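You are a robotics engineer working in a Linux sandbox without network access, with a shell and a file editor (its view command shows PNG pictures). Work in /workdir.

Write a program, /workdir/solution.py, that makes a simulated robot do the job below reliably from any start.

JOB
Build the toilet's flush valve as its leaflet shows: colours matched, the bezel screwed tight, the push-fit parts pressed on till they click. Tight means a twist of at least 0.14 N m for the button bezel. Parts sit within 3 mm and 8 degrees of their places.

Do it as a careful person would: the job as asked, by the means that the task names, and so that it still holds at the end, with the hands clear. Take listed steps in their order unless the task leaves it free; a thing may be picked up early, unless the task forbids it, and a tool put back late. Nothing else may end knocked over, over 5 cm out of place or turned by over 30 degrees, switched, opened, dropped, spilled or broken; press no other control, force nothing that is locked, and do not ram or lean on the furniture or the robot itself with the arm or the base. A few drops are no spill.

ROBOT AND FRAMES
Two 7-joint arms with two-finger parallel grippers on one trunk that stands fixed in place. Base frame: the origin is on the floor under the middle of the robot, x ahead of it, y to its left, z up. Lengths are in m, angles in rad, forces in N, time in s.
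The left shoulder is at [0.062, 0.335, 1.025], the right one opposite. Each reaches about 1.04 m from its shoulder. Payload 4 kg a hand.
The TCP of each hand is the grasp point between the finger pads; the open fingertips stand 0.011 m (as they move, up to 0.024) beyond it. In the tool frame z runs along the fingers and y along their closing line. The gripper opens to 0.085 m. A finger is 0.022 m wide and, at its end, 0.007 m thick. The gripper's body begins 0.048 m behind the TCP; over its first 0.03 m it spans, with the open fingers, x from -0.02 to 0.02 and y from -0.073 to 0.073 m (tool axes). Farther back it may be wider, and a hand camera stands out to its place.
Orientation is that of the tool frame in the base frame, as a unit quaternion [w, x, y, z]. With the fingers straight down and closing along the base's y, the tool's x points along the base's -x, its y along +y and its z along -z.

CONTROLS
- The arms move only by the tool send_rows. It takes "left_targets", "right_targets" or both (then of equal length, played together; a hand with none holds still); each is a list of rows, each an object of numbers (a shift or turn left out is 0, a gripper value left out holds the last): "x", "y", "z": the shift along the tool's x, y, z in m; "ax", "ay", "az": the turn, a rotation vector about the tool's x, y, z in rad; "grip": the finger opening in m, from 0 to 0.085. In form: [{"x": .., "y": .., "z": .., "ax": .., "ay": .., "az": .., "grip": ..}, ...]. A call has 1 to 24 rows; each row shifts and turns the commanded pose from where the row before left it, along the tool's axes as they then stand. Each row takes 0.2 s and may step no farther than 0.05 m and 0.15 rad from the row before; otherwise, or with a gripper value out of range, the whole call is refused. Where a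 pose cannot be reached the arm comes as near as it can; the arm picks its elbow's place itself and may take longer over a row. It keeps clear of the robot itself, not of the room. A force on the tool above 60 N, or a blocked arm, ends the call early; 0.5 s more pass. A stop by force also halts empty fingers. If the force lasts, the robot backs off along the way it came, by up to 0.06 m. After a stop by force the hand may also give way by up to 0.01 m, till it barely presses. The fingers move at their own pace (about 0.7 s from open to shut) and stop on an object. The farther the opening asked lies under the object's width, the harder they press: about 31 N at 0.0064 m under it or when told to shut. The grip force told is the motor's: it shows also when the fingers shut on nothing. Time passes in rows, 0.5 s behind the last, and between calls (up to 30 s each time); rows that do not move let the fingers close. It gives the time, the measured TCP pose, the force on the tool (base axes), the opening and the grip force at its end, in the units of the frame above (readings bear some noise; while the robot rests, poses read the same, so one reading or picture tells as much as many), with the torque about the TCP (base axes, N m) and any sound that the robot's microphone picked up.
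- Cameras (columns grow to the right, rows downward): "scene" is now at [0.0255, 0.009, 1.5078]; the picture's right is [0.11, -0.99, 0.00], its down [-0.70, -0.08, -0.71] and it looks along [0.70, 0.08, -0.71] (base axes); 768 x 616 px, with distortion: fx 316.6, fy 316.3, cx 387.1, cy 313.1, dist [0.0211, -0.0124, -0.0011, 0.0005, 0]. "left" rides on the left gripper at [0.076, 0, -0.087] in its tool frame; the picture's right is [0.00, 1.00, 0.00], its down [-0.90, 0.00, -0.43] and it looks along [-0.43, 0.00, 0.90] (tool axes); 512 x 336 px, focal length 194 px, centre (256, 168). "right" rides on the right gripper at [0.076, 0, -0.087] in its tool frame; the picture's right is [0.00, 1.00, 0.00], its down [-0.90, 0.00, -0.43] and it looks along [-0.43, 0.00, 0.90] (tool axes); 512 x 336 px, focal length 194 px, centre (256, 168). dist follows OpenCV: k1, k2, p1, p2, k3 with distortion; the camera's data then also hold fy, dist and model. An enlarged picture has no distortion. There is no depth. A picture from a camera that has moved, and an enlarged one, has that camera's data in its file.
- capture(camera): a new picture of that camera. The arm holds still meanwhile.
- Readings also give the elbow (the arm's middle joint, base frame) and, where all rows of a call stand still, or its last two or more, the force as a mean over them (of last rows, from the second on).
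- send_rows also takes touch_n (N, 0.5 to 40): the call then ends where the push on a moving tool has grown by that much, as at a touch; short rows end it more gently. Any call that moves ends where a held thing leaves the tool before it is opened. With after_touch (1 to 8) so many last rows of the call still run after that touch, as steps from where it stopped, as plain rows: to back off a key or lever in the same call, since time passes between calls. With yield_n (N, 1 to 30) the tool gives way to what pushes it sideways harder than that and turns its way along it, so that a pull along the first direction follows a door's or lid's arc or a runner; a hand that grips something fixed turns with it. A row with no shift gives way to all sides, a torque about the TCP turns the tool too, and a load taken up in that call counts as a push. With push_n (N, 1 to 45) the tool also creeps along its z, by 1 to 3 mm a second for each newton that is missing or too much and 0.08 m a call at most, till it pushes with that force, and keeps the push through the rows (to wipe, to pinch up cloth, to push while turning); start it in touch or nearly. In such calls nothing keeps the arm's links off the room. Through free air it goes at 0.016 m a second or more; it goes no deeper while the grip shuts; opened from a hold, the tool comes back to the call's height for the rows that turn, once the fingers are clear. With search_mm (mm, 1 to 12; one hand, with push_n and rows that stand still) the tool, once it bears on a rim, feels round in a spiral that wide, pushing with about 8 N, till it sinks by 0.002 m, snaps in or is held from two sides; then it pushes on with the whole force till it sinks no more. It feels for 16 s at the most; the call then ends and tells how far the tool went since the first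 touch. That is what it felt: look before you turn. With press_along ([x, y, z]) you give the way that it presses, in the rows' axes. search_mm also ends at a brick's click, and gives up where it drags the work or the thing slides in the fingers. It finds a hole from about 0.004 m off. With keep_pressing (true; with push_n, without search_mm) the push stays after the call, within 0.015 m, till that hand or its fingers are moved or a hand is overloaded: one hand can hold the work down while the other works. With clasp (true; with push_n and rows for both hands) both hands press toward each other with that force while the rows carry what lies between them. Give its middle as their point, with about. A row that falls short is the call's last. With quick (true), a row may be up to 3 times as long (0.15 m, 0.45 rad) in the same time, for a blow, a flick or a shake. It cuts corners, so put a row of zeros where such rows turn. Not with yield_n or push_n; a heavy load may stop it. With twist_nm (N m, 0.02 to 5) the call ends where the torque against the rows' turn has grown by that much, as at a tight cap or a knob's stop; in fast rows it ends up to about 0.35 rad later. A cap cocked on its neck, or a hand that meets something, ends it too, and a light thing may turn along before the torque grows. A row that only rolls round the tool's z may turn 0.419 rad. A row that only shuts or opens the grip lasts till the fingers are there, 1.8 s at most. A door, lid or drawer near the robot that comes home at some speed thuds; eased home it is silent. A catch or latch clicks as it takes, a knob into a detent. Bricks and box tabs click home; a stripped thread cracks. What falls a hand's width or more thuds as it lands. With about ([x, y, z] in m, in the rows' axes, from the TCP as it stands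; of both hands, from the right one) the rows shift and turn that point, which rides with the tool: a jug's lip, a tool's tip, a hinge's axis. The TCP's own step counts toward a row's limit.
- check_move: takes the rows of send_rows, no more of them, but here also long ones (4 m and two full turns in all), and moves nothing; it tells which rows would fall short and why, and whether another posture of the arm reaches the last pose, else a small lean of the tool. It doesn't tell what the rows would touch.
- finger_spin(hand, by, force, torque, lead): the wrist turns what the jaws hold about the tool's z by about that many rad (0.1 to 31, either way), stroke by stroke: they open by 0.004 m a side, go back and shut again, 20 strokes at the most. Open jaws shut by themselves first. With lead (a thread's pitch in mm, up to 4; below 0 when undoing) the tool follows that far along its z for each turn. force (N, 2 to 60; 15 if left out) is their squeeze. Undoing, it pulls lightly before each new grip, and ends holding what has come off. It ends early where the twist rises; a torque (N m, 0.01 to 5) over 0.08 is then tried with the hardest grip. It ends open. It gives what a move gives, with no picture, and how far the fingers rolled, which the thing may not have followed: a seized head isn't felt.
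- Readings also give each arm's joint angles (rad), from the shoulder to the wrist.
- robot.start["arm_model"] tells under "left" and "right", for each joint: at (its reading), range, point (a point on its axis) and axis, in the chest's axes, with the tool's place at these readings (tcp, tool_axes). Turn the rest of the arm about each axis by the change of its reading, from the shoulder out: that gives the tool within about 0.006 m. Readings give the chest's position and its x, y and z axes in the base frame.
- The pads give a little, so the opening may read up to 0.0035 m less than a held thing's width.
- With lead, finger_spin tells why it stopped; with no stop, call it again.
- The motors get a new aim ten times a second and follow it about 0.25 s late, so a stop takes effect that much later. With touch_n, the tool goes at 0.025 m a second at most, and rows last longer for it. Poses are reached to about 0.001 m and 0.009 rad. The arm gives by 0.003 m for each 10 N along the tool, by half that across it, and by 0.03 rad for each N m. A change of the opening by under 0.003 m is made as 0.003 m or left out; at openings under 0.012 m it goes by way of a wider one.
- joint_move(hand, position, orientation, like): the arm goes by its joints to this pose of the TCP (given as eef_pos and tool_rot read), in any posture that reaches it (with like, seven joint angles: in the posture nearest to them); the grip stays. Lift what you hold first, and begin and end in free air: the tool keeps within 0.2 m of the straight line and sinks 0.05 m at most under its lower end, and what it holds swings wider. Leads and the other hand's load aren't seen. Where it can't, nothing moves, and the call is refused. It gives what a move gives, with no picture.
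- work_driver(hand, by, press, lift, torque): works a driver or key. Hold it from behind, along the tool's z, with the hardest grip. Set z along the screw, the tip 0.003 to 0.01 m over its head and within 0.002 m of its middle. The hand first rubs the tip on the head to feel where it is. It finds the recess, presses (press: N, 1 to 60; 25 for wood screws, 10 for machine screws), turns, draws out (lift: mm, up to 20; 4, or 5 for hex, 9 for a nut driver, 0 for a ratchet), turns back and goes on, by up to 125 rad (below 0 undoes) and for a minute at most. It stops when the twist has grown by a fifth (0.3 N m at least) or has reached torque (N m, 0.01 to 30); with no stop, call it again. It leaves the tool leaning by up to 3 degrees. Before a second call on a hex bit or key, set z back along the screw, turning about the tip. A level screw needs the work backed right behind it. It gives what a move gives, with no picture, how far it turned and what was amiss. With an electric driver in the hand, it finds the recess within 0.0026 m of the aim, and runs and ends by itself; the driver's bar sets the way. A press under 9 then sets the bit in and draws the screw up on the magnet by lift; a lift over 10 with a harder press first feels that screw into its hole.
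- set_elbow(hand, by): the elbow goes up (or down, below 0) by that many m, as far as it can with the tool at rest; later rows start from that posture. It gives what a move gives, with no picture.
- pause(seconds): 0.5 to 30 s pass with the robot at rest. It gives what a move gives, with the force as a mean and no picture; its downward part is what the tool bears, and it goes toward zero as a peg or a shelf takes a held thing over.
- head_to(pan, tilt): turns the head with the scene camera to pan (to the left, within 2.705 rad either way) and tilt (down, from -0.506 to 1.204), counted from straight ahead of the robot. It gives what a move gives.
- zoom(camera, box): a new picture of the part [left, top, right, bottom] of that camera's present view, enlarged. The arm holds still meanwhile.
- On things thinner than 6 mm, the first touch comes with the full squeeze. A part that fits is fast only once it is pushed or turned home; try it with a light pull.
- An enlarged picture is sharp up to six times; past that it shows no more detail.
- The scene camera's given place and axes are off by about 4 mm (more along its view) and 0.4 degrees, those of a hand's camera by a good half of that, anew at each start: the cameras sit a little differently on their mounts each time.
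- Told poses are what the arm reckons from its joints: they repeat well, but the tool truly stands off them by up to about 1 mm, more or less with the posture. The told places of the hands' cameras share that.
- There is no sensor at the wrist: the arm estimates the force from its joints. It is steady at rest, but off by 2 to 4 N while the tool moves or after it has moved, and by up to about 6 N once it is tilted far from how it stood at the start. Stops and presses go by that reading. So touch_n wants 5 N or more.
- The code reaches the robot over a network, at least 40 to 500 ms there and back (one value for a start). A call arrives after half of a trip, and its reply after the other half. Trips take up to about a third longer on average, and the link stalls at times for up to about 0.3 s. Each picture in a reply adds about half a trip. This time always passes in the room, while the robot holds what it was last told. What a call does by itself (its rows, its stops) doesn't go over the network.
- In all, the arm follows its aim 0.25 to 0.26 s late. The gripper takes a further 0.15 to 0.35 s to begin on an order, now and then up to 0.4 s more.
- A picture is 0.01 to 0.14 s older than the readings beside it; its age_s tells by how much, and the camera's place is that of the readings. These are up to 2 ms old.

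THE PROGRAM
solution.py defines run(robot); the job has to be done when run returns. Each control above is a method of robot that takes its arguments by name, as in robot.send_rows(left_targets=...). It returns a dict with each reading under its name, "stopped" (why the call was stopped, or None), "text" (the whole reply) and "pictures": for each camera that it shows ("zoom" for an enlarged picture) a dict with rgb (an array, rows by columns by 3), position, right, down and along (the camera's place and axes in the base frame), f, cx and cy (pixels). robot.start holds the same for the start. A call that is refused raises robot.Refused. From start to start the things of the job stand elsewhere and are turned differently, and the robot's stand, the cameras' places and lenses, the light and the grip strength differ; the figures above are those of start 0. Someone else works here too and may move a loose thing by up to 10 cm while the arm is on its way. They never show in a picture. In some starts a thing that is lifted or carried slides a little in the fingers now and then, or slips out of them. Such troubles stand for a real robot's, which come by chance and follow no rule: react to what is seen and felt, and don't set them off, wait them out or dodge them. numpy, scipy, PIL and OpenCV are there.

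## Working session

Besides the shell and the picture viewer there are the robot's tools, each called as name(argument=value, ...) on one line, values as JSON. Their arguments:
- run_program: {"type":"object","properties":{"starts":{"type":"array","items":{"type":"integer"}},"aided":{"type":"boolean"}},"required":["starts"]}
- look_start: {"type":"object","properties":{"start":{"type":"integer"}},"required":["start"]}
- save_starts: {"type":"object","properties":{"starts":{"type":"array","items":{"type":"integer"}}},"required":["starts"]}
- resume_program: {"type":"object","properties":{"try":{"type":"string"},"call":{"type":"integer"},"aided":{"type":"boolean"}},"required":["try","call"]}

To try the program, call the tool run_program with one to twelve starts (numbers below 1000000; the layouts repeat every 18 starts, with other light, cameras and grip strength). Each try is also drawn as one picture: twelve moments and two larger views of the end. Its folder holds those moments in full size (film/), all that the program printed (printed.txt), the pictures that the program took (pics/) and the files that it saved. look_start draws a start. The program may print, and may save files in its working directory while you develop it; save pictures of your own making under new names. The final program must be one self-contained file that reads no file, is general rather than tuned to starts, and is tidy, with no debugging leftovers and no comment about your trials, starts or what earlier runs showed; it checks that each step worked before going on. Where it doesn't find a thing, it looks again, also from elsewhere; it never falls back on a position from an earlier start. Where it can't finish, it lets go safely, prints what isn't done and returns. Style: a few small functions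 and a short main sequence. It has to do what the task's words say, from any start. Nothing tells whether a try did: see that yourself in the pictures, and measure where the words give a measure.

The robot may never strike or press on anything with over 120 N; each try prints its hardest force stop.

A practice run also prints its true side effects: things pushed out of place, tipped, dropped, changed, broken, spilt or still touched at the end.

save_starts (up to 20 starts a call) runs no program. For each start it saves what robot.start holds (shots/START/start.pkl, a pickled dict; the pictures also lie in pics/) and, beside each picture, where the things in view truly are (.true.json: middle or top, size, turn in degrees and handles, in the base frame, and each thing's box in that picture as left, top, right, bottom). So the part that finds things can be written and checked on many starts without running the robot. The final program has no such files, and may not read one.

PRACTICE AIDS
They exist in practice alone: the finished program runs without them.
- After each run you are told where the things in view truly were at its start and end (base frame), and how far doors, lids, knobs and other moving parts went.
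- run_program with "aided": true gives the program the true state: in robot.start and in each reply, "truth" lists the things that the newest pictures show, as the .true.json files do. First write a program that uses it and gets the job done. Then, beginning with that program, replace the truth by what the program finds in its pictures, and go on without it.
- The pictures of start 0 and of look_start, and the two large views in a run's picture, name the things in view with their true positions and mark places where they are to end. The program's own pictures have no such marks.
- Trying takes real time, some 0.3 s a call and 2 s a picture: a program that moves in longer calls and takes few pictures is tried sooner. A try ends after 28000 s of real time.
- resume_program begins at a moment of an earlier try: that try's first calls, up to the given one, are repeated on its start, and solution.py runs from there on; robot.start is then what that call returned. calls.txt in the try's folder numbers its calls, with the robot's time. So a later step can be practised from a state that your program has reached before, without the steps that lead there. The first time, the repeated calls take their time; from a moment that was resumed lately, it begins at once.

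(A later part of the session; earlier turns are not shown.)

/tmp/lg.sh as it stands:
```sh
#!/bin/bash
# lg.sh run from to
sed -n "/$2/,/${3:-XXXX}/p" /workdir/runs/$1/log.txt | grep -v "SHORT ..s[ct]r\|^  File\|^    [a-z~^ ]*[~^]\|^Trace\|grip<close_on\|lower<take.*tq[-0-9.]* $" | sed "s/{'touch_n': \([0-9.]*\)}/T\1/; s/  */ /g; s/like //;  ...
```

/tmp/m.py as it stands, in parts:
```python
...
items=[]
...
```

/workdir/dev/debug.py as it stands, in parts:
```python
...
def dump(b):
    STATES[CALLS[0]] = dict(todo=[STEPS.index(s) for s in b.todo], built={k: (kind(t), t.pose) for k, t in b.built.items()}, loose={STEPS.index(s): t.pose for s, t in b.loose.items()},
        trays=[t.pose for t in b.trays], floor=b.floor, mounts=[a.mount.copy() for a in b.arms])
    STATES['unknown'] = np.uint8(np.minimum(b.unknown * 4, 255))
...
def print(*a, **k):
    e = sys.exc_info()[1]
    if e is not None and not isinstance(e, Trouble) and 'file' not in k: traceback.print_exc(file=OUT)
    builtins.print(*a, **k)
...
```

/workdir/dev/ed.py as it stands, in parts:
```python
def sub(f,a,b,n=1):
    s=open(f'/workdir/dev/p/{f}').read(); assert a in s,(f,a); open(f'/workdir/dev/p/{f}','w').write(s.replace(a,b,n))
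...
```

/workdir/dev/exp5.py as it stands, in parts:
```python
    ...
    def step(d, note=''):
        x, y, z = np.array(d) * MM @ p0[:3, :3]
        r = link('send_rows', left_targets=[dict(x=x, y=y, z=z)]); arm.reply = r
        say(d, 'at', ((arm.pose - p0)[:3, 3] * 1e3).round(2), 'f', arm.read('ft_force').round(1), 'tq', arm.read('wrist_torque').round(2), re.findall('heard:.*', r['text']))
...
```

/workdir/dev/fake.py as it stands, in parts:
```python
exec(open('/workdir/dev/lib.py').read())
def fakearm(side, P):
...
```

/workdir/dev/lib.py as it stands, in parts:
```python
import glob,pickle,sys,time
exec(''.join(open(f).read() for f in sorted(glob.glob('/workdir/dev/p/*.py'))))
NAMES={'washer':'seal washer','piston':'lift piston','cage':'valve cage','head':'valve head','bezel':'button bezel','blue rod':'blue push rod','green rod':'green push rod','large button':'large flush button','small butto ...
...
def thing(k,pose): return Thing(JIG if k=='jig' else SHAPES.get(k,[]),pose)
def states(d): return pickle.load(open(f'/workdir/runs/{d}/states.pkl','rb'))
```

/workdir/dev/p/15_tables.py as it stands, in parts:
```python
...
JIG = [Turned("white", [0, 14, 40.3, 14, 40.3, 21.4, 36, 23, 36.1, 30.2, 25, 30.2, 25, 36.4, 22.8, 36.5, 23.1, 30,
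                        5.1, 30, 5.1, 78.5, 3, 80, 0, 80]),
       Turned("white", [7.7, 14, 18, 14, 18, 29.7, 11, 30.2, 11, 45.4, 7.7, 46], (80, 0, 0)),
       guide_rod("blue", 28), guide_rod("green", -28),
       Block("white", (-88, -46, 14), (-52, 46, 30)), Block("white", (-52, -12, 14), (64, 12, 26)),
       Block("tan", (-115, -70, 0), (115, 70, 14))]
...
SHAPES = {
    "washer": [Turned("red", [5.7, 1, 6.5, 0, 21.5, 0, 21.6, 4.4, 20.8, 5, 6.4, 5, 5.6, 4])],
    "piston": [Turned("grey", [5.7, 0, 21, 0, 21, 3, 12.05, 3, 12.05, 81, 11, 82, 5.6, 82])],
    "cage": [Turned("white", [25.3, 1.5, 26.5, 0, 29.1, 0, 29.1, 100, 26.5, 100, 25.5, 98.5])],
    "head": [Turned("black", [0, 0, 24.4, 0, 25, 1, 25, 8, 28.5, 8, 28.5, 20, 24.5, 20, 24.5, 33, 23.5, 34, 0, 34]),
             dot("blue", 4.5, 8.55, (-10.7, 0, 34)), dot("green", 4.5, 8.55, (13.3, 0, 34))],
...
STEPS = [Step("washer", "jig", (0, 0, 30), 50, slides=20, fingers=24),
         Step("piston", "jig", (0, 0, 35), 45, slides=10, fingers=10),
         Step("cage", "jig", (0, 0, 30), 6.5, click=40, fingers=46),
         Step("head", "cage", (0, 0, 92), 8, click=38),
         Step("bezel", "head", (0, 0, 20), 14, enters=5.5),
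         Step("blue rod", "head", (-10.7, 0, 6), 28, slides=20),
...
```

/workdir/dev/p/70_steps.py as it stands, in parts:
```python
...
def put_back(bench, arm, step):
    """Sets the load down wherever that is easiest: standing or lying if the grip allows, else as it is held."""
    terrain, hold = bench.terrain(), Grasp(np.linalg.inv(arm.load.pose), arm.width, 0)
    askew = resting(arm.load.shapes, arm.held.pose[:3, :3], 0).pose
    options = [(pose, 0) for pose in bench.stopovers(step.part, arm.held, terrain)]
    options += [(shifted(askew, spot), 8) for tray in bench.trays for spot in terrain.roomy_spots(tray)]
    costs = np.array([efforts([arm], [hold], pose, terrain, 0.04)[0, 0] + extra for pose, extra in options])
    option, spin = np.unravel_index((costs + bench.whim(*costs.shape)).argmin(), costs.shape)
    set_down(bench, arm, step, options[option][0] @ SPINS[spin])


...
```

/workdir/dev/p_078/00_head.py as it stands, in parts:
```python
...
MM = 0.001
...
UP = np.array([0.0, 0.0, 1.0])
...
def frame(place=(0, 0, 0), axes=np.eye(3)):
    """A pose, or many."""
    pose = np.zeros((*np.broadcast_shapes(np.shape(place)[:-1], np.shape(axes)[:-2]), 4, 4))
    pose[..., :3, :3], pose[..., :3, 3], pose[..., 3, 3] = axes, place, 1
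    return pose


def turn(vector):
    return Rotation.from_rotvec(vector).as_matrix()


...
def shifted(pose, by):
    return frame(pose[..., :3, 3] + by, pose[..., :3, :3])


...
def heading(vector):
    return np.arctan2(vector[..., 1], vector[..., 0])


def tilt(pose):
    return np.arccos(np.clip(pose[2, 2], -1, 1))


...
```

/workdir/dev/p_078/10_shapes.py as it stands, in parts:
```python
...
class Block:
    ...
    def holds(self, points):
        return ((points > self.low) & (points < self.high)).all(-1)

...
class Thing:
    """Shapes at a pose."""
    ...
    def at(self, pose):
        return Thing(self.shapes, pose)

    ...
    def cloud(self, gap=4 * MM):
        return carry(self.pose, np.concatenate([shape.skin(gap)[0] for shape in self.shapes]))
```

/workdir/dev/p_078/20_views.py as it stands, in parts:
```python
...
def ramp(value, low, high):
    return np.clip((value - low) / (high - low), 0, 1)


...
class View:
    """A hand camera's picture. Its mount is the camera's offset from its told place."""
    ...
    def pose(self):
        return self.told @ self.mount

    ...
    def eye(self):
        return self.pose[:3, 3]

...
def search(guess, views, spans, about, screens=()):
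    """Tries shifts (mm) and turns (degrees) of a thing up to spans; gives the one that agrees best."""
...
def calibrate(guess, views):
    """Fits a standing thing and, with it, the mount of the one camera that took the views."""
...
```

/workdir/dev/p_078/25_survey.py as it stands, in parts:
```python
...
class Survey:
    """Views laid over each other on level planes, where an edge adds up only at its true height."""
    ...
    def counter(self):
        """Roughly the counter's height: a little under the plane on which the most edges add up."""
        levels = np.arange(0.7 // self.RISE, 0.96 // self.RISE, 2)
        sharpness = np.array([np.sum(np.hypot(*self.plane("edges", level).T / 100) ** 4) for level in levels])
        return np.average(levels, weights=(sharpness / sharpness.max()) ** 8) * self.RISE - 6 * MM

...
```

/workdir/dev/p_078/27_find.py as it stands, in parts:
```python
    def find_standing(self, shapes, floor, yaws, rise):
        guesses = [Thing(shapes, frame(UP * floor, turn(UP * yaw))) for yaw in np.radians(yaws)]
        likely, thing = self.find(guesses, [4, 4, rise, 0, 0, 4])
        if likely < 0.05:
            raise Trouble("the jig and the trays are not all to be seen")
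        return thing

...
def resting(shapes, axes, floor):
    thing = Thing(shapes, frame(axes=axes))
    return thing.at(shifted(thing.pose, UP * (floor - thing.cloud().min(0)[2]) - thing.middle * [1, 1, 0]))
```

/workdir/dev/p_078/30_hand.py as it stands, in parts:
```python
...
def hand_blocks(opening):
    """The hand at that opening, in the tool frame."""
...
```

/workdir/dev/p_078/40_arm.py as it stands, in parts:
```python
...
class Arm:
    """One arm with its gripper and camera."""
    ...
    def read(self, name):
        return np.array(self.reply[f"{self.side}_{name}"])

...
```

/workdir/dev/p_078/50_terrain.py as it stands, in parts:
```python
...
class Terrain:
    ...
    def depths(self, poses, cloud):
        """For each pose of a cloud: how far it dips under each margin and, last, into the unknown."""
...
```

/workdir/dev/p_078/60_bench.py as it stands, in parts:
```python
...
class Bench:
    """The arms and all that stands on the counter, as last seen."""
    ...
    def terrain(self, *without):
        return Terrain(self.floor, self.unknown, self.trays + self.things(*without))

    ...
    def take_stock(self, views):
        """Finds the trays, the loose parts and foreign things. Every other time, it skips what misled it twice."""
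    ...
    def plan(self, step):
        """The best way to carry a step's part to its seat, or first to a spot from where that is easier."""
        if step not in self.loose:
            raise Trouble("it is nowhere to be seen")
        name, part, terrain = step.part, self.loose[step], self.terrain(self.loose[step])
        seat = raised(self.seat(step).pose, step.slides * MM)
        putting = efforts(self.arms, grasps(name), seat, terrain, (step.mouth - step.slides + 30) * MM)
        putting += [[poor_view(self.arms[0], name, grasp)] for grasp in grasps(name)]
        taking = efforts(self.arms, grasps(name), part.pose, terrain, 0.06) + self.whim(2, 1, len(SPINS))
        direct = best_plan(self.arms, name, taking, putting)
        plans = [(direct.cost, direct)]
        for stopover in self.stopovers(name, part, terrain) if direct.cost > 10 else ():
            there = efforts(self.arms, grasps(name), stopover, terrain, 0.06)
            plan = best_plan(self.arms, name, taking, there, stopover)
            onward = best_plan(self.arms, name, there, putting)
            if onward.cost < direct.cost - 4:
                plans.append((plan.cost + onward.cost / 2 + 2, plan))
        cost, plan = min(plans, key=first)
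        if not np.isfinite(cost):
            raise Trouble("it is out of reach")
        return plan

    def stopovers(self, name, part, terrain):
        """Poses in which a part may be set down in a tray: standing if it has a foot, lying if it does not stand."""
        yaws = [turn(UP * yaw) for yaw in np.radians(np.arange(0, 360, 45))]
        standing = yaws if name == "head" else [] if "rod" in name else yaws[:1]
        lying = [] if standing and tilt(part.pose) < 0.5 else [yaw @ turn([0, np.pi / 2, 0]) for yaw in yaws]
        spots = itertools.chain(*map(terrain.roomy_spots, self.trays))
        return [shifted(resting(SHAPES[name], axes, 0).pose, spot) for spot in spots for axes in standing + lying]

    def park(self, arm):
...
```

```bash
cd /workdir; cat /tmp/m.py; ls runs/078_start26151/pics | tail -8; ls runs/078_start29184/pics | grep png | wc -l; awk '{print $1,$2,$4}' runs/078_start29184/calls.txt | grep -n zoom | awk 'NR>150{printf "%d:%s ", NR-1, $2}'
```

```text
import sys,glob,re
from PIL import Image,ImageDraw
items=[]
for a in sys.argv[2:]:
    r,idx=a.split(':')
    fs=sorted(glob.glob(f'/workdir/runs/{r}/pics/*_zoom.png'),key=lambda f:int(re.findall(r'(\d+)_\w+\.png',f)[0]))
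    items+=[(f'{r[9:]} #{i}',fs[i]) for i in eval(idx)]
c=int(sys.argv[1]); w=1600//c; h=w*336//512
W=Image.new('RGB',(w*c,h*((len(items)+c-1)//c)))
for k,(n,f) in enumerate(items):
    im=Image.open(f).convert('RGB').resize((w,h)); d=ImageDraw.Draw(im); d.rectangle((0,0,80,13),fill=0); d.text((3,1),n,fill=(255,255,0)); W.paste(im,(w*(k%c),h*(k//c)))
W.save('/tmp/a.png')
981_zoom.json
981_zoom.png
989_zoom.json
989_zoom.png
991_zoom.json
991_zoom.png
994_zoom.json
994_zoom.png
256
150:1176.0 151:1178.6 152:1182.9 153:1199.6 154:1201.3 155:1224.5 156:1230.3 157:1243.1 158:1245.8 159:1250.7 160:1267.2 161:1269.2 162:1292.3 163:1298.0 164:1313.0 165:1316.1 166:1320.8 167:1336.3 168:1338.1 169:1356.3 170:1361.9 171:1374.0 172:1376.9 173:1381.7 174:1399.4 175:1401.2 176:1420.1 177:1425.5 178:1438.1 179:1440.1 180:1446.0 181:1462.9 182:1464.8 183:1479.5 184:1485.1 185:1496.5 186:1498.6 187:1503.8 188:1520.3 189:1522.2 190:1541.0 191:1551.5 192:1582.6 193:1587.4 194:1600.9 195:1603.7 196:1609.7 197:1629.8 198:1631.8 199:1647.6 200:1652.3 201:1664.2 202:1667.1 203:1672.6 204:1695.6 205:1697.4 206:1713.7 207:1715.5 208:1721.1 209:1725.7 210:1757.4 211:1767.3 212:1830.9 213:1846.9 214:1849.7 215:1853.2 216:1855.9 217:1858.7 218:1862.0 219:1864.8 220:1867.5 221:1871.0 222:1881.5 223:1885.6 224:1888.4 225:1891.9 226:1896.0 227:1899.5 228:1902.2 229:1906.3 230:1909.1 231:1947.6 232:1949.4 233:1954.1 234:1956.0 235:1961.0 236:1962.8 237:2007.0 238:2012.8 239:2037.4 240:2040.3 241:2045.7 242:2066.2 243:2068.1 244:2081.9 245:2086.7 246:2099.2 247:2102.2 248:2107.9 249:2127.8 250:2129.7 
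```

View /workdir/runs/078_start26151/film.png

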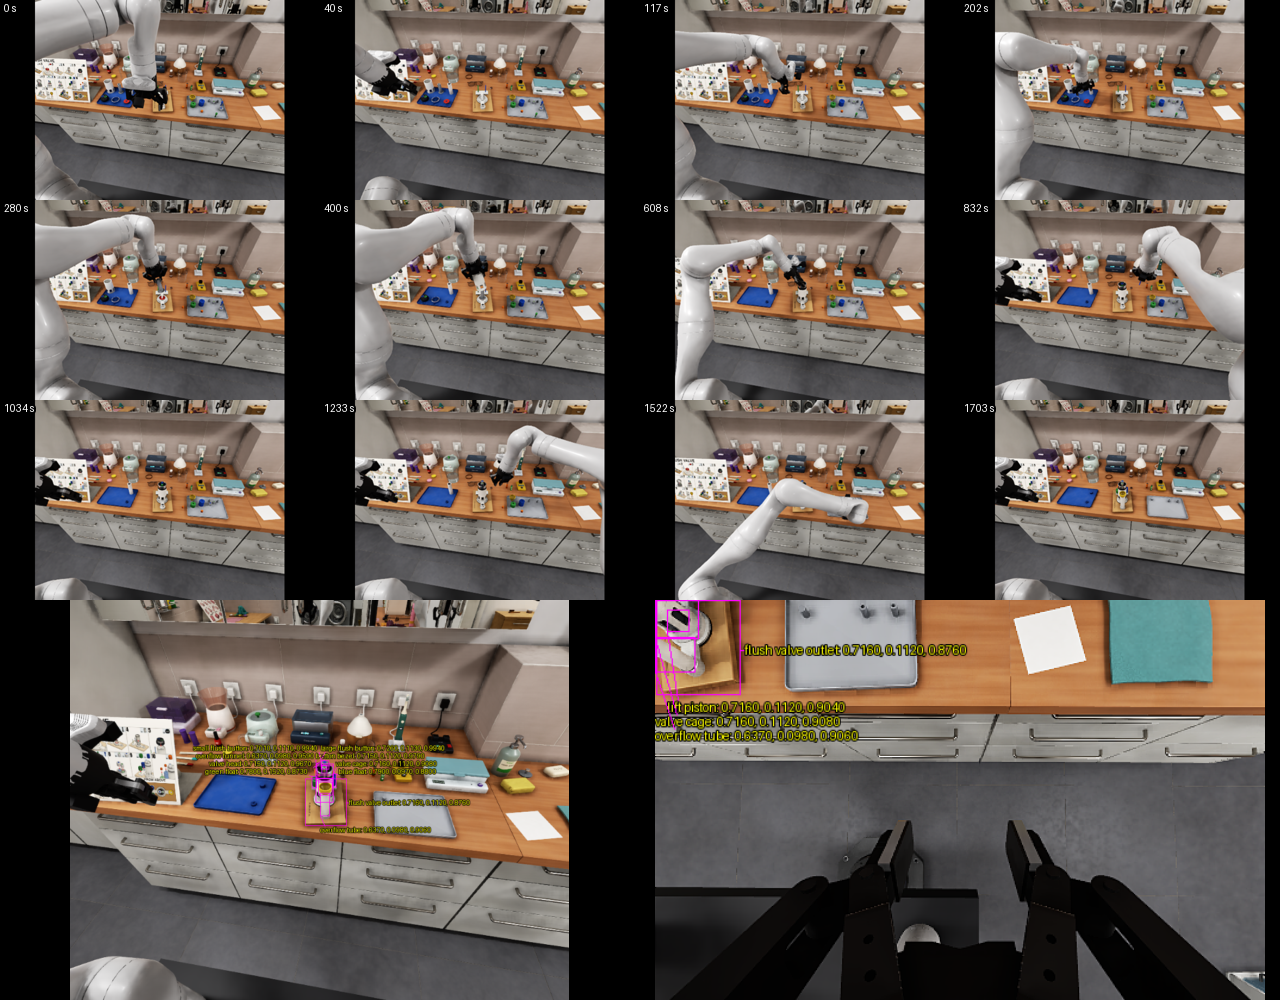

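```bash
cd /workdir; n=$(ls runs/078_start26151/pics/*_zoom.png | wc -l); python /tmp/m.py 4 "078_start26151:[$n-16,$n-15,$n-2,$n-1]" "078_start29184:[208,209,210,211,212,213,214,231,232,233,234,235,236,237,238,255]"
```

```text
Traceback (most recent call last):
  File "/tmp/m.py", line 7, in <module>
    items+=[(f'{r[9:]} #{i}',fs[i]) for i in eval(idx)]
                             ~~^^^
IndexError: list index out of range
```

View /tmp/a.png

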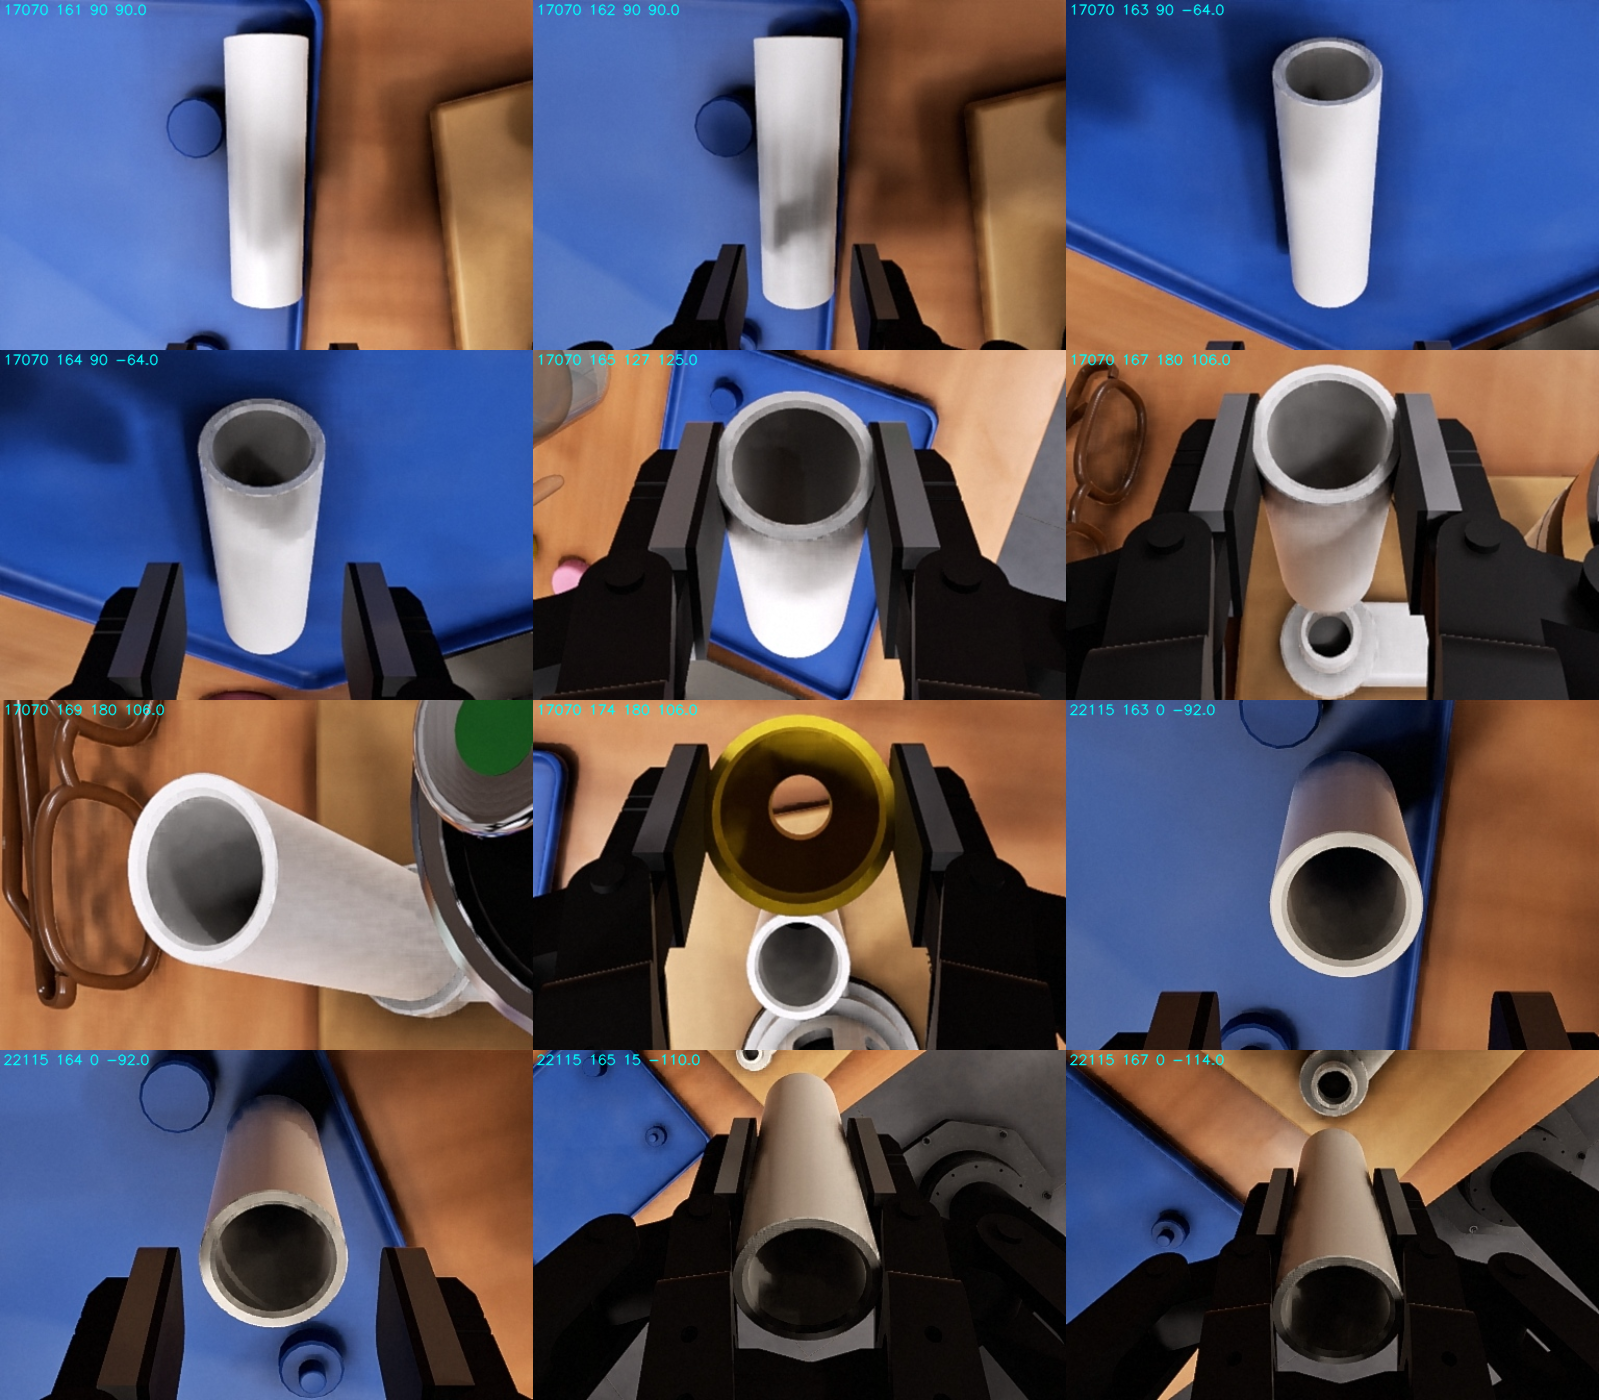

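```bash
cd /workdir; ls runs/078_start29184/pics/*_zoom.png | wc -l; n=$(ls runs/078_start26151/pics/*_zoom.png | wc -l); python /tmp/m.py 4 "078_start26151:[$n-16,$n-15,$n-2,$n-1]" "078_start29184:[209,210,211,212,231,232,233,234,235,236,238,-1]"
```

```text
251
```

View /tmp/a.png

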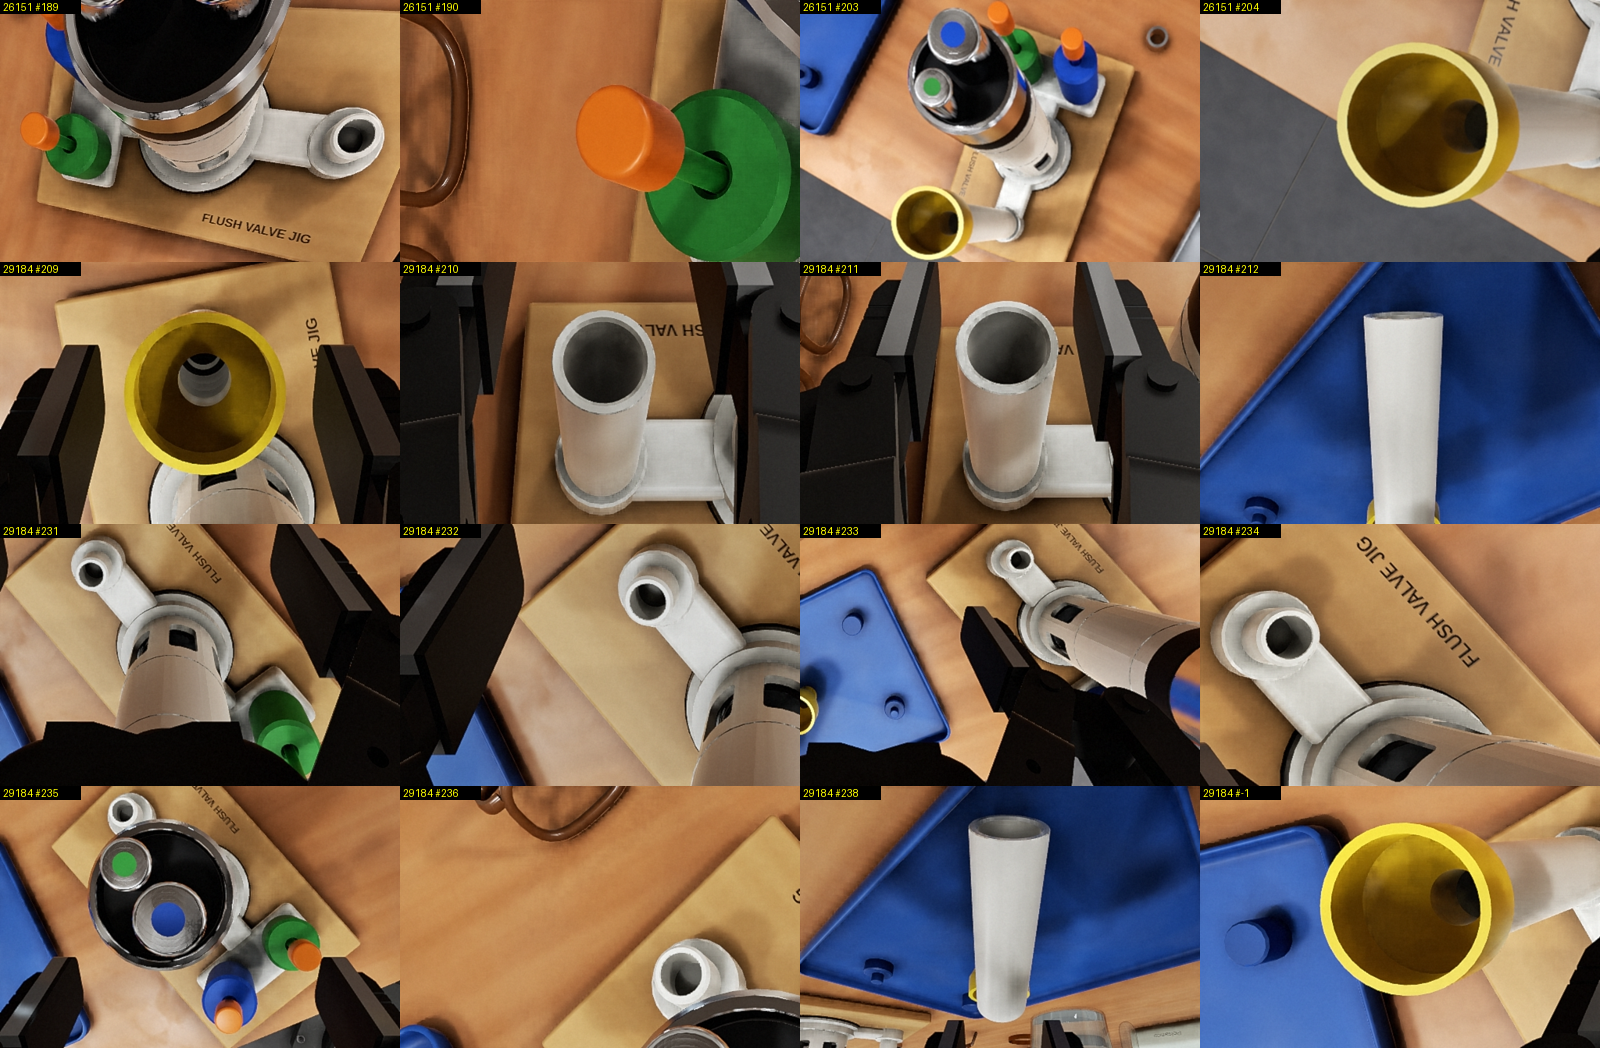

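```bash
cd /workdir; cat > /tmp/e7.py <<'EOF'
exec(open('/workdir/dev/ed.py').read())
B, S = '60_bench.py', '70_steps.py'
sub(B, 'for stopover in self.stopovers(name, part, terrain) if', 'for stopover, clash in self.stopovers(name, part, terrain) if')
sub(B, 'plans.append((plan.cost + onward.cost / 2 + 2, plan))', 'plans.append((plan.cost + onward.cost / 2 + 2 + clash, plan))')
sub(B, '''        """Poses in which a part may be set down in a tray: standing if it has a foot, lying if it does not stand."""
''', '''        """Poses in which a part may be set down in a tray, each with a cost for what is in its way there.

        It stands if it has a foot, and lies if it does not stand now.
        """
''')
sub(B, '''        return [shifted(resting(SHAPES[name], axes, 0).pose, spot) for spot in spots for axes in standing + lying]
''', '''        poses = [shifted(resting(SHAPES[name], axes, 0).pose, spot) for spot in spots for axes in standing + lying]
        dips = terrain.depths(np.array(poses), Thing(SHAPES[name], frame()).cloud(2 * MM))[:, 1]
        return list(zip(poses, 8 * ramp(dips, 2 * MM, 15 * MM)))
''')
sub(S, '''    options = [(pose, 0) for pose in bench.stopovers(step.part, arm.held, terrain)]
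''', '''    options = bench.stopovers(step.part, arm.held, terrain)
''')
EOF
python /tmp/e7.py; grep -n "def ramp" -A3 dev/p/*.py; cat dev/lib.py | head -40
cat > /tmp/cmp_plan.py <<'EOF'
import sys,glob,pickle,re,numpy as np,types
def load(files):
    m=types.ModuleType('m'); sys.modules['m']=m; exec(compile(''.join(open(f).read() for f in sorted(files)),'m','exec'),m.__dict__); return m
new=load(glob.glob('/workdir/dev/p/*.py')); old=load(glob.glob('/workdir/dev/p_078/*.py'))
def bench(m,s,u):
    b=m.Bench.__new__(m.Bench); b.mishaps=0; b.arms=[]
    for side,sg in ('left',1),('right',-1):
        a=m.Arm.__new__(m.Arm); a.side=side; a.sign=sg; a.shoulder=np.array([0.062,0.335*sg,1.025]); a.camera=m.frame([0.076,0,-0.087]); b.arms.append(a)
    b.todo=[m.STEPS[i] for i in s['todo']]; b.floor=s['floor']
    b.built={k:m.Thing(m.JIG if n=='jig' else m.SHAPES[n],p) for k,(n,p) in s['built'].items()}
    b.loose={m.STEPS[i]:m.Thing(m.SHAPES[m.STEPS[i].part],p) for i,p in s['loose'].items()}
    b.trays=[m.Thing(t,p) for t,p in zip(m.TRAYS,s['trays'])]; b.unknown=u.astype(np.float32)/4; return b
for f in sorted(glob.glob('/workdir/runs/*/log.txt')):
    r=f.split('/')[3]
    if int(r[:3])<47 or int(r[:3])%int(sys.argv[2])!=int(sys.argv[1]): continue
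    try: S=pickle.load(open(f.replace('log.txt','states.pkl'),'rb'))
    except Exception: continue
    L=open(f).read().split('\n')
    for l,nx in zip(L,[next((x for x in L[i+1:i+3] if 'plan' in x),'') for i in range(len(L))]):
        if l.startswith('==') and 'RELAY' in nx:
            c=int(re.search(r'call (\d+)',l)[1]); out=[]
            for m in old,new:
                b=bench(m,S[c],S['unknown']); st=b.todo[0]
                try: p=b.plan(st)
                except Exception as e: out.append(str(e)); continue
                if p.stopover is None: out.append(f'direct {p.cost:.1f}'); continue
                d=b.terrain(b.loose[st]).depths(p.stopover[None],m.Thing(m.SHAPES[st.part],m.frame()).cloud(0.002))[0,1]
                out.append(f"{p.cost:.1f}{p.arm.side[0]} {p.stopover[:2,3].round(2)} tilt{np.degrees(m.tilt(p.stopover)):.0f} dip{d*1e3:.0f}")
            print(r,st.part,'|',out[0],'|','same' if out[0]==out[1] else out[1],flush=True)
EOF
nproc; for k in 0 1 2; do OMP_NUM_THREADS=1 timeout 550 python /tmp/cmp_plan.py $k 3 > /tmp/cmp$k.txt 2>&1 & done; wait; cat /tmp/cmp?.txt | sort
```

```text
dev/p/20_views.py:9:def ramp(value, low, high):
dev/p/20_views.py-10-    return np.clip((value - low) / (high - low), 0, 1)
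dev/p/20_views.py-11-
dev/p/20_views.py-12-
import glob,pickle,sys,time
exec(''.join(open(f).read() for f in sorted(glob.glob('/workdir/dev/p/*.py'))))
NAMES={'washer':'seal washer','piston':'lift piston','cage':'valve cage','head':'valve head','bezel':'button bezel','blue rod':'blue push rod','green rod':'green push rod','large button':'large flush button','small button':'small flush button','blue float':'blue float','green float':'green float','stop':'float stop','tube':'overflow tube','funnel':'overflow funnel'}
def mkview(p,mount=None):
    if isinstance(p['tool'],tuple): p['tool']=frame(*p['tool'])
    v=View(p,np.eye(4) if mount is None else mount,Thing(hand_blocks(p.get('width',0.085)),p['tool'])); v.rgb=p['rgb']; return v
def draw(v,things,sc=2,screens=(),gamma=0.7,crop=None):
    im=cv2.resize((255*(v.rgb/255.)**gamma).astype(np.uint8),None,fx=sc,fy=sc,interpolation=cv2.INTER_CUBIC)
    for t in things:
        P,_=t.edges(v.eye,(v.hand,*screens))
        if len(P):
            for u in (v.pixels(P)+0.5)*sc-0.5:
                if np.abs(u).max()<1e4: cv2.circle(im,tuple((u*16).round().astype(int)),int(16*1.1),(255,0,255),-1,cv2.LINE_AA,4)
    if crop is not None:
        c=((v.pixels(things[0].cloud().mean(0))+.5)*sc); im=cv2.getRectSubPix(im,crop,(float(c[0]),float(c[1])))
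    return im
def sheet(ims,cols,out='/tmp/a.png'):
    h=max(i.shape[0] for i in ims); w=max(i.shape[1] for i in ims); W=np.zeros((h*((len(ims)+cols-1)//cols),w*cols,3),np.uint8)
    for k,i in enumerate(ims): W[k//cols*h:k//cols*h+i.shape[0],k%cols*w:k%cols*w+i.shape[1]]=i
    cv2.imwrite(out,W[...,::-1])
def label(im,s): cv2.putText(im,s,(3,14),0,0.45,(0,255,255),1,cv2.LINE_AA); return im
def corners(pairs,reach=1.0):
    """pairs: (thing, view); prints per profile corner and side the measured offsets"""
    th0=pairs[0][0]
    for si,sh in enumerate(th0.shapes):
        if not isinstance(sh,Turned): continue
        R=[]
        for th,v in pairs:
            P,A,O,C=v.match(th,reach*MM); L=local(th.pose,P)-sh.at; a=A@th.pose[:3,:3]
            r=np.hypot(L[:,0],L[:,1]); R.append(np.c_[r,L[:,2],(a[:,:2]*L[:,:2]).sum(1)/r,a[:,2],O,C])
        R=np.concatenate(R); out=[]
        for (r,z),run in zip(sh.start,sh.run):
            m=(np.abs(R[:,0]-r)<1e-6)&(np.abs(R[:,1]-z)<1e-6)
            if m.sum()>5:
                s=robust_step(R[m,2:4]*.003,R[m,4],R[m,5],.3*MM,np.zeros(2))*3
                out.append(f"({r*1e3:.1f},{z*1e3:.1f})->({r*1e3+s[0]:.2f},{z*1e3+s[1]:.2f}) n{m.sum()} c{R[m,5].mean():.2f}")
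            d=R[:,:2]-[r,z]; t=d@run/(run@run); m=(t>1e-3)&(t<.999)&(np.abs(d[:,0]*run[1]-d[:,1]*run[0])<1e-9)
            if m.sum()>3: out.append(f"side({r*1e3:.1f},{z*1e3:.1f}) {np.median(R[m,4]*np.sign(R[m,2]))*1e3:+.2f} n{m.sum()} c{R[m,5].mean():.2f}")
        print('  ',sh.colour,sh.at*1e3,' | '.join(out))
np.set_printoptions(suppress=True,linewidth=170)
2
048_start22 cage | 0.0l [0.61 0.25] tilt90 dip89 | 0.0l [0.64 0.33] tilt90 dip2
048_start23 blue rod | 22.3r [ 0.53 -0.44] tilt90 dip1 | same
048_start42 tube | 0.7l [0.64 0.59] tilt90 dip11 | 0.7l [0.72 0.5 ] tilt90 dip2
050_start33 blue float | 1.2l [0.72 0.46] tilt0 dip2 | same
050_start33 stop | direct 11.5 | same
050_start33 stop | direct 11.5 | same
050_start33 stop | direct 11.7 | same
050_start33 stop | direct 11.7 | same
050_start33 stop | direct 11.7 | same
050_start33 stop | direct 11.7 | same
050_start33 stop | direct 11.7 | same
050_start33 stop | direct 11.8 | same
054_start33 blue float | 1.1l [0.72 0.46] tilt0 dip2 | same
062_start2002 cage | 0.0l [0.64 0.43] tilt90 dip2 | same
066_start17070 tube | 0.7l [0.64 0.59] tilt90 dip11 | 0.7l [0.72 0.51] tilt90 dip2
073_start17070 tube | 2.9l [0.69 0.42] tilt90 dip2 | same
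074_start17070 tube | 2.8l [0.65 0.49] tilt90 dip2 | same
075_start1 tube | 2.3r [ 0.6  -0.35] tilt90 dip2 | same
075_start1 tube | 2.4r [ 0.6  -0.27] tilt90 dip2 | same
075_start12 tube | 2.3l [0.5  0.24] tilt90 dip2 | same
075_start12 tube | 2.3l [0.5  0.24] tilt90 dip2 | same
075_start13 tube | 2.3r [ 0.64 -0.26] tilt90 dip2 | same
075_start13 tube | 2.3r [ 0.64 -0.26] tilt90 dip2 | same
075_start13 tube | 3.0l [ 0.62 -0.13] tilt90 dip2 | same
075_start14 tube | 2.3r [ 0.65 -0.32] tilt90 dip1 | same
075_start14 tube | 2.8l [0.66 0.29] tilt90 dip1 | same
075_start3 tube | 2.3l [0.57 0.23] tilt90 dip2 | same
075_start3 tube | 2.3l [0.61 0.21] tilt90 dip2 | same
076_start13 tube | 2.3r [ 0.64 -0.26] tilt90 dip2 | same
077_start13 tube | 2.3r [ 0.64 -0.26] tilt90 dip2 | same
```

```bash
cd /workdir; cat runs/065_start22115/printed.txt | head; cat runs/065_start22115/pics/$(ls runs/065_start22115/pics | grep zoom.json | sed -n 40p); echo; cat dev/p/20_views.py | sed -n '12,75p'; awk '$4=="zoom"{n++; if ($2-p>9) printf "\n"; p=$2; printf "%d@%d ", n-1, $2}' runs/065_start22115/calls.txt | sed -n '20,60p' | tr '\n' '|' | cut -c1-2500
```

```text
green rod: it is not where it was seen
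green rod: it is not where it was seen
green rod: it is nowhere to be seen
The valve is built.
{"position": [0.6846, -0.2091, 0.9801], "right": [0.9852, -0.1716, -0.0061], "down": [-0.1625, -0.9433, 0.2894], "along": [-0.0554, -0.2842, -0.9572], "f": 1121.1, "cx": 249.0, "cy": 45.8, "age_s": 0.039}

def disc(radius):
    return cv2.getStructuringElement(cv2.MORPH_ELLIPSE, (int(2 * radius + 1),) * 2)


def grain(slopes):
    """Each pixel's edge as a complex number: twice its normal's angle, of length 1 on a clear edge."""
    strength = cv2.dilate(np.sum(np.abs(slopes) ** 2, -1), np.ones((3, 3)))
    return (np.sum(slopes ** 2, -1) / (strength + 0.015 ** 2)).astype(np.complex64)[..., None].view(np.float32)


def grain_weights(directions):
    """Factors that make the grain of edges along these directions real and positive."""
    return -np.exp(-2j * heading(directions)).astype(np.complex64)


class View:
    """A hand camera's picture. Its mount is the camera's offset from its told place."""

    def __init__(self, picture, mount, hand):
        axes = Rotation.from_matrix(np.transpose([picture[k] for k in ("right", "down", "along")]))
        self.told, self.mount, self.hand = frame(picture["position"], axes.as_matrix()), mount, hand
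        self.lens = np.array([[picture["f"], 0, picture["cx"] - 0.5], [0, picture["f"], picture["cy"] - 0.5],
                              [0, 0, 1]])
        rgb = cv2.GaussianBlur(picture["rgb"].astype(np.float32) / 255, (0, 0), 0.7)
        self.image, self.size = np.sqrt(rgb + 0.01), np.array(rgb.shape[1::-1])

    @property
    def pose(self):
        return self.told @ self.mount

    @property
    def eye(self):
        return self.pose[:3, 3]

    def pixels(self, points):
        points = local(self.pose, points) @ self.lens.T
        return (points[..., :2] / np.maximum(points[..., 2:], 1e-3)).astype(np.float32)

    def holds(self, points, margin=3):
        pixels = self.pixels(points)
        return ((pixels > margin) & (pixels < self.size - margin)).all(-1)

    def sample(self, image, points):
        return cv2.remap(image, self.pixels(points), None, cv2.INTER_LINEAR, borderMode=cv2.BORDER_REPLICATE)

    def slopes(self):
        return [cv2.Sobel(self.image, cv2.CV_32F, *way, scale=0.125) for way in ((1, 0), (0, 1))]

    @cached_property
    def grain(self):
        across, down = self.slopes()
        return grain(across + 1j * down)

    def level_grain(self):
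        """The grain as it lies on a level plane, in the base's axes."""
        across, down = self.slopes()
        u, v = np.meshgrid(*((np.arange(n) - c) / self.lens[0, 0] for n, c in zip(self.size, self.lens[:2, 2])))
        right, below, ahead = self.pose[0, :3] + 1j * self.pose[1, :3]
        return grain(across * (right - u * ahead)[..., None] + down * (below - v * ahead)[..., None])

    def clear(self, screens):
        """1 where neither the hand nor one of the screens is in the picture."""
        mask = np.ones(self.size[::-1], np.float32)
61@569 62@572 |63@582 |64@592 |65@608 |66@623 |67@639 |68@654 |69@670 |70@686 |71@702 |72@717 |73@733 74@736 75@739 76@742 77@745 78@748 79@751 80@754 81@757 82@760 |83@774 84@777 85@780 86@783 87@786 88@789 89@792 90@795 91@798 92@801 93@804 94@807 95@810 96@813 97@816 98@819 99@822 100@825 101@828 102@831 103@834 104@837 105@840 |106@852 107@854 108@857 109@860 110@863 111@866 112@869 113@872 114@875 115@878 116@881 117@884 118@887 119@890 120@893 121@896 122@899 123@902 124@905 125@908 126@911 127@914 128@917 129@923 130@925 |131@943 132@949 |133@964 134@967 135@971 136@976 |137@995 138@997 |139@1015 |140@1032 141@1037 142@1040 143@1044 144@1049 145@1052 146@1056 147@1060 148@1064 |149@1076 150@1080 151@1083 152@1088 153@1091 154@1096 155@1101 156@1105 157@1108 |158@1143 159@1145 160@1150 161@1152 162@1157 163@1159 |164@1206 165@1213 |166@1228 167@1231 168@1236 169@1240 170@1244 171@1249 172@1252 173@1256 174@1260 |175@1273 176@1278 177@1282 178@1285 179@1289 180@1294 181@1297 182@1301 183@1306 |184@1334 185@1336 186@1342 187@1344 188@1350 189@1352 |190@1392 191@1395 192@1400 193@1405 194@1410 195@1413 196@1418 197@1422 198@1425 |199@1438 200@1443 201@1447 202@1451 203@1455 204@1459 205@1462 206@1466 207@1470 |208@1497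 209@1500 210@1505 211@1507 212@1512 213@1514 |214@1561 215@1567 |216@1587 217@1590 218@1595 |219@1613 220@1616 |221@1634 222@1640 |223@1657 224@1660 225@1664 |226@1683 227@1685 |228@1701 229@1707 |230@1721 231@1724 232@1730 |233@1748 234@1751 |235@1773 236@1779 |237@1793 238@1796 239@1801 |240@1820 241@1822 |242@1844 243@1850 |
```

```bash
cd /workdir; cat > /tmp/rod.py <<'EOF'
exec(open('/workdir/dev/lib.py').read())
import json,re
R='/workdir/runs/065_start22115/pics/'
fs=sorted(glob.glob(R+'*_zoom.png'),key=lambda f:int(re.findall(r'(\d+)_\w+\.png',f)[0]))
CAM=frame([0.076,0,-0.087],Rotation.from_matrix(np.transpose([[0,1,0],[-.9,0,-.43],[-.43,0,.9]])).as_matrix())
mounts={1:np.eye(4),-1:np.eye(4)}
def view(i,side,w=0.085):
    p=json.load(open(fs[i].replace('.png','.json'))); p['rgb']=cv2.imread(fs[i])[...,::-1].copy()
    v=View(p,mounts[side],None); v.hand=Thing(hand_blocks(w),v.told@np.linalg.inv(CAM)); v.rgb=p['rgb']; return v
def sweep(i): return [view(i+k,1 if k<9 else -1) for k in range(18)]
views=sweep(0); s=Survey(views); jig=s.find_standing(JIG,s.counter(),range(0,360,3),6); fits=[]
for side,i in (1,18),(-1,23):
    own=[v for v in views if v.mount is mounts[side] and v.holds(jig.cloud()).mean()>0.7]+[view(i+k,side) for k in range(5)]
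    fits.append(calibrate(jig,own).pose)
jig=jig.at(frame(np.mean(fits,0)[:3,3],turn(UP*heading(np.mean(fits,0)[:3,0])))); print(jig.pose[:3,3],np.degrees(heading(jig.pose[:3,0])))
b=Bench.__new__(Bench); b.todo=list(STEPS); b.built={'jig':jig}; b.missed=[]; b.mishaps=0; b.floor=jig.pose[2,3]; b.loose={}
b.take_stock(views)
for st,t in b.loose.items(): print(st.name,(t.pose[:3,3]-[0,0,b.floor]).round(4),round(np.degrees(tilt(t.pose))))
pickle.dump((mounts,b.floor,jig.pose,[t.pose for t in b.trays],{STEPS.index(k):t.pose for k,t in b.loose.items()}),open('/tmp/rod.pkl','wb'))
EOF
OMP_NUM_THREADS=1 python /tmp/rod.py; python /tmp/m.py 4 "065_start22115:[137,138,139,164,165,166,214,215]"; grep -o "green push rod middle[^;]*" runs/06[56]_start22115/* -r 2>/dev/null | head -3; /tmp/lg.sh 066_start22115 "== green rod" "== large" 200 | head -8
```

```text
[0.63805883 0.05415235 0.82753002] 98.35583596600718
cage [0.7115 0.4552 0.004 ] 0
tube [0.6995 0.2649 0.004 ] 0
head [0.5882 0.4485 0.004 ] 0
piston [0.6826 0.3599 0.004 ] 0
bezel [0.6088 0.3553 0.004 ] 0
funnel [ 0.7239 -0.197   0.004 ] 0
blue float [ 0.613  -0.1801  0.004 ] 0
green float [ 0.6092 -0.2591  0.004 ] 0
washer [0.6222 0.2785 0.013 ] 0
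large button [ 0.5821 -0.3696  0.004 ] 0
small button [ 0.6859 -0.3346  0.004 ] 0
blue rod [ 0.7193 -0.3191  0.0049] 0
green rod [ 0.571  -0.3103  0.0135] 0
stop of the blue float [ 0.6743 -0.2684  0.0038] 0
stop of the green float [ 0.6536 -0.1316 -0.0002] 0
== green rod call 513 cpu 149
 plan 2.3 right aim[-2.27 -0.45 -0. ] flaw 0.0 w0.012 
 pic112 look_over green rod 0.67 moved [ 1.2 -0. 0. ] err[ 0.8 0.6 -0.4] tilt 0.0/0
 plan 2.3 right aim[-2.27 -0.45 -0. ] flaw 0.0 w0.012 
 pic113 look_over green rod 0.64 moved [0.1 0.2 0. ] err[ 0.9 0.8 -0.4] tilt 0.0/0
 pic114 see_load green rod 0.68 moved [ 0.3 -0.2 0.1] err[ 0.4 1. -0.7] tilt 13.8/13
 pic115 see_jig jig 0.58 moved [-0.2 0.3 0. ] err[-0.2 0.9 0.1] tilt 0.0/0 yaw 98.5/98.0
 pic116 see_load green rod 0.57 moved [0.1 0.4 0.3] err[ 0.8 1.8 -0.2] tilt 3.0/3
```

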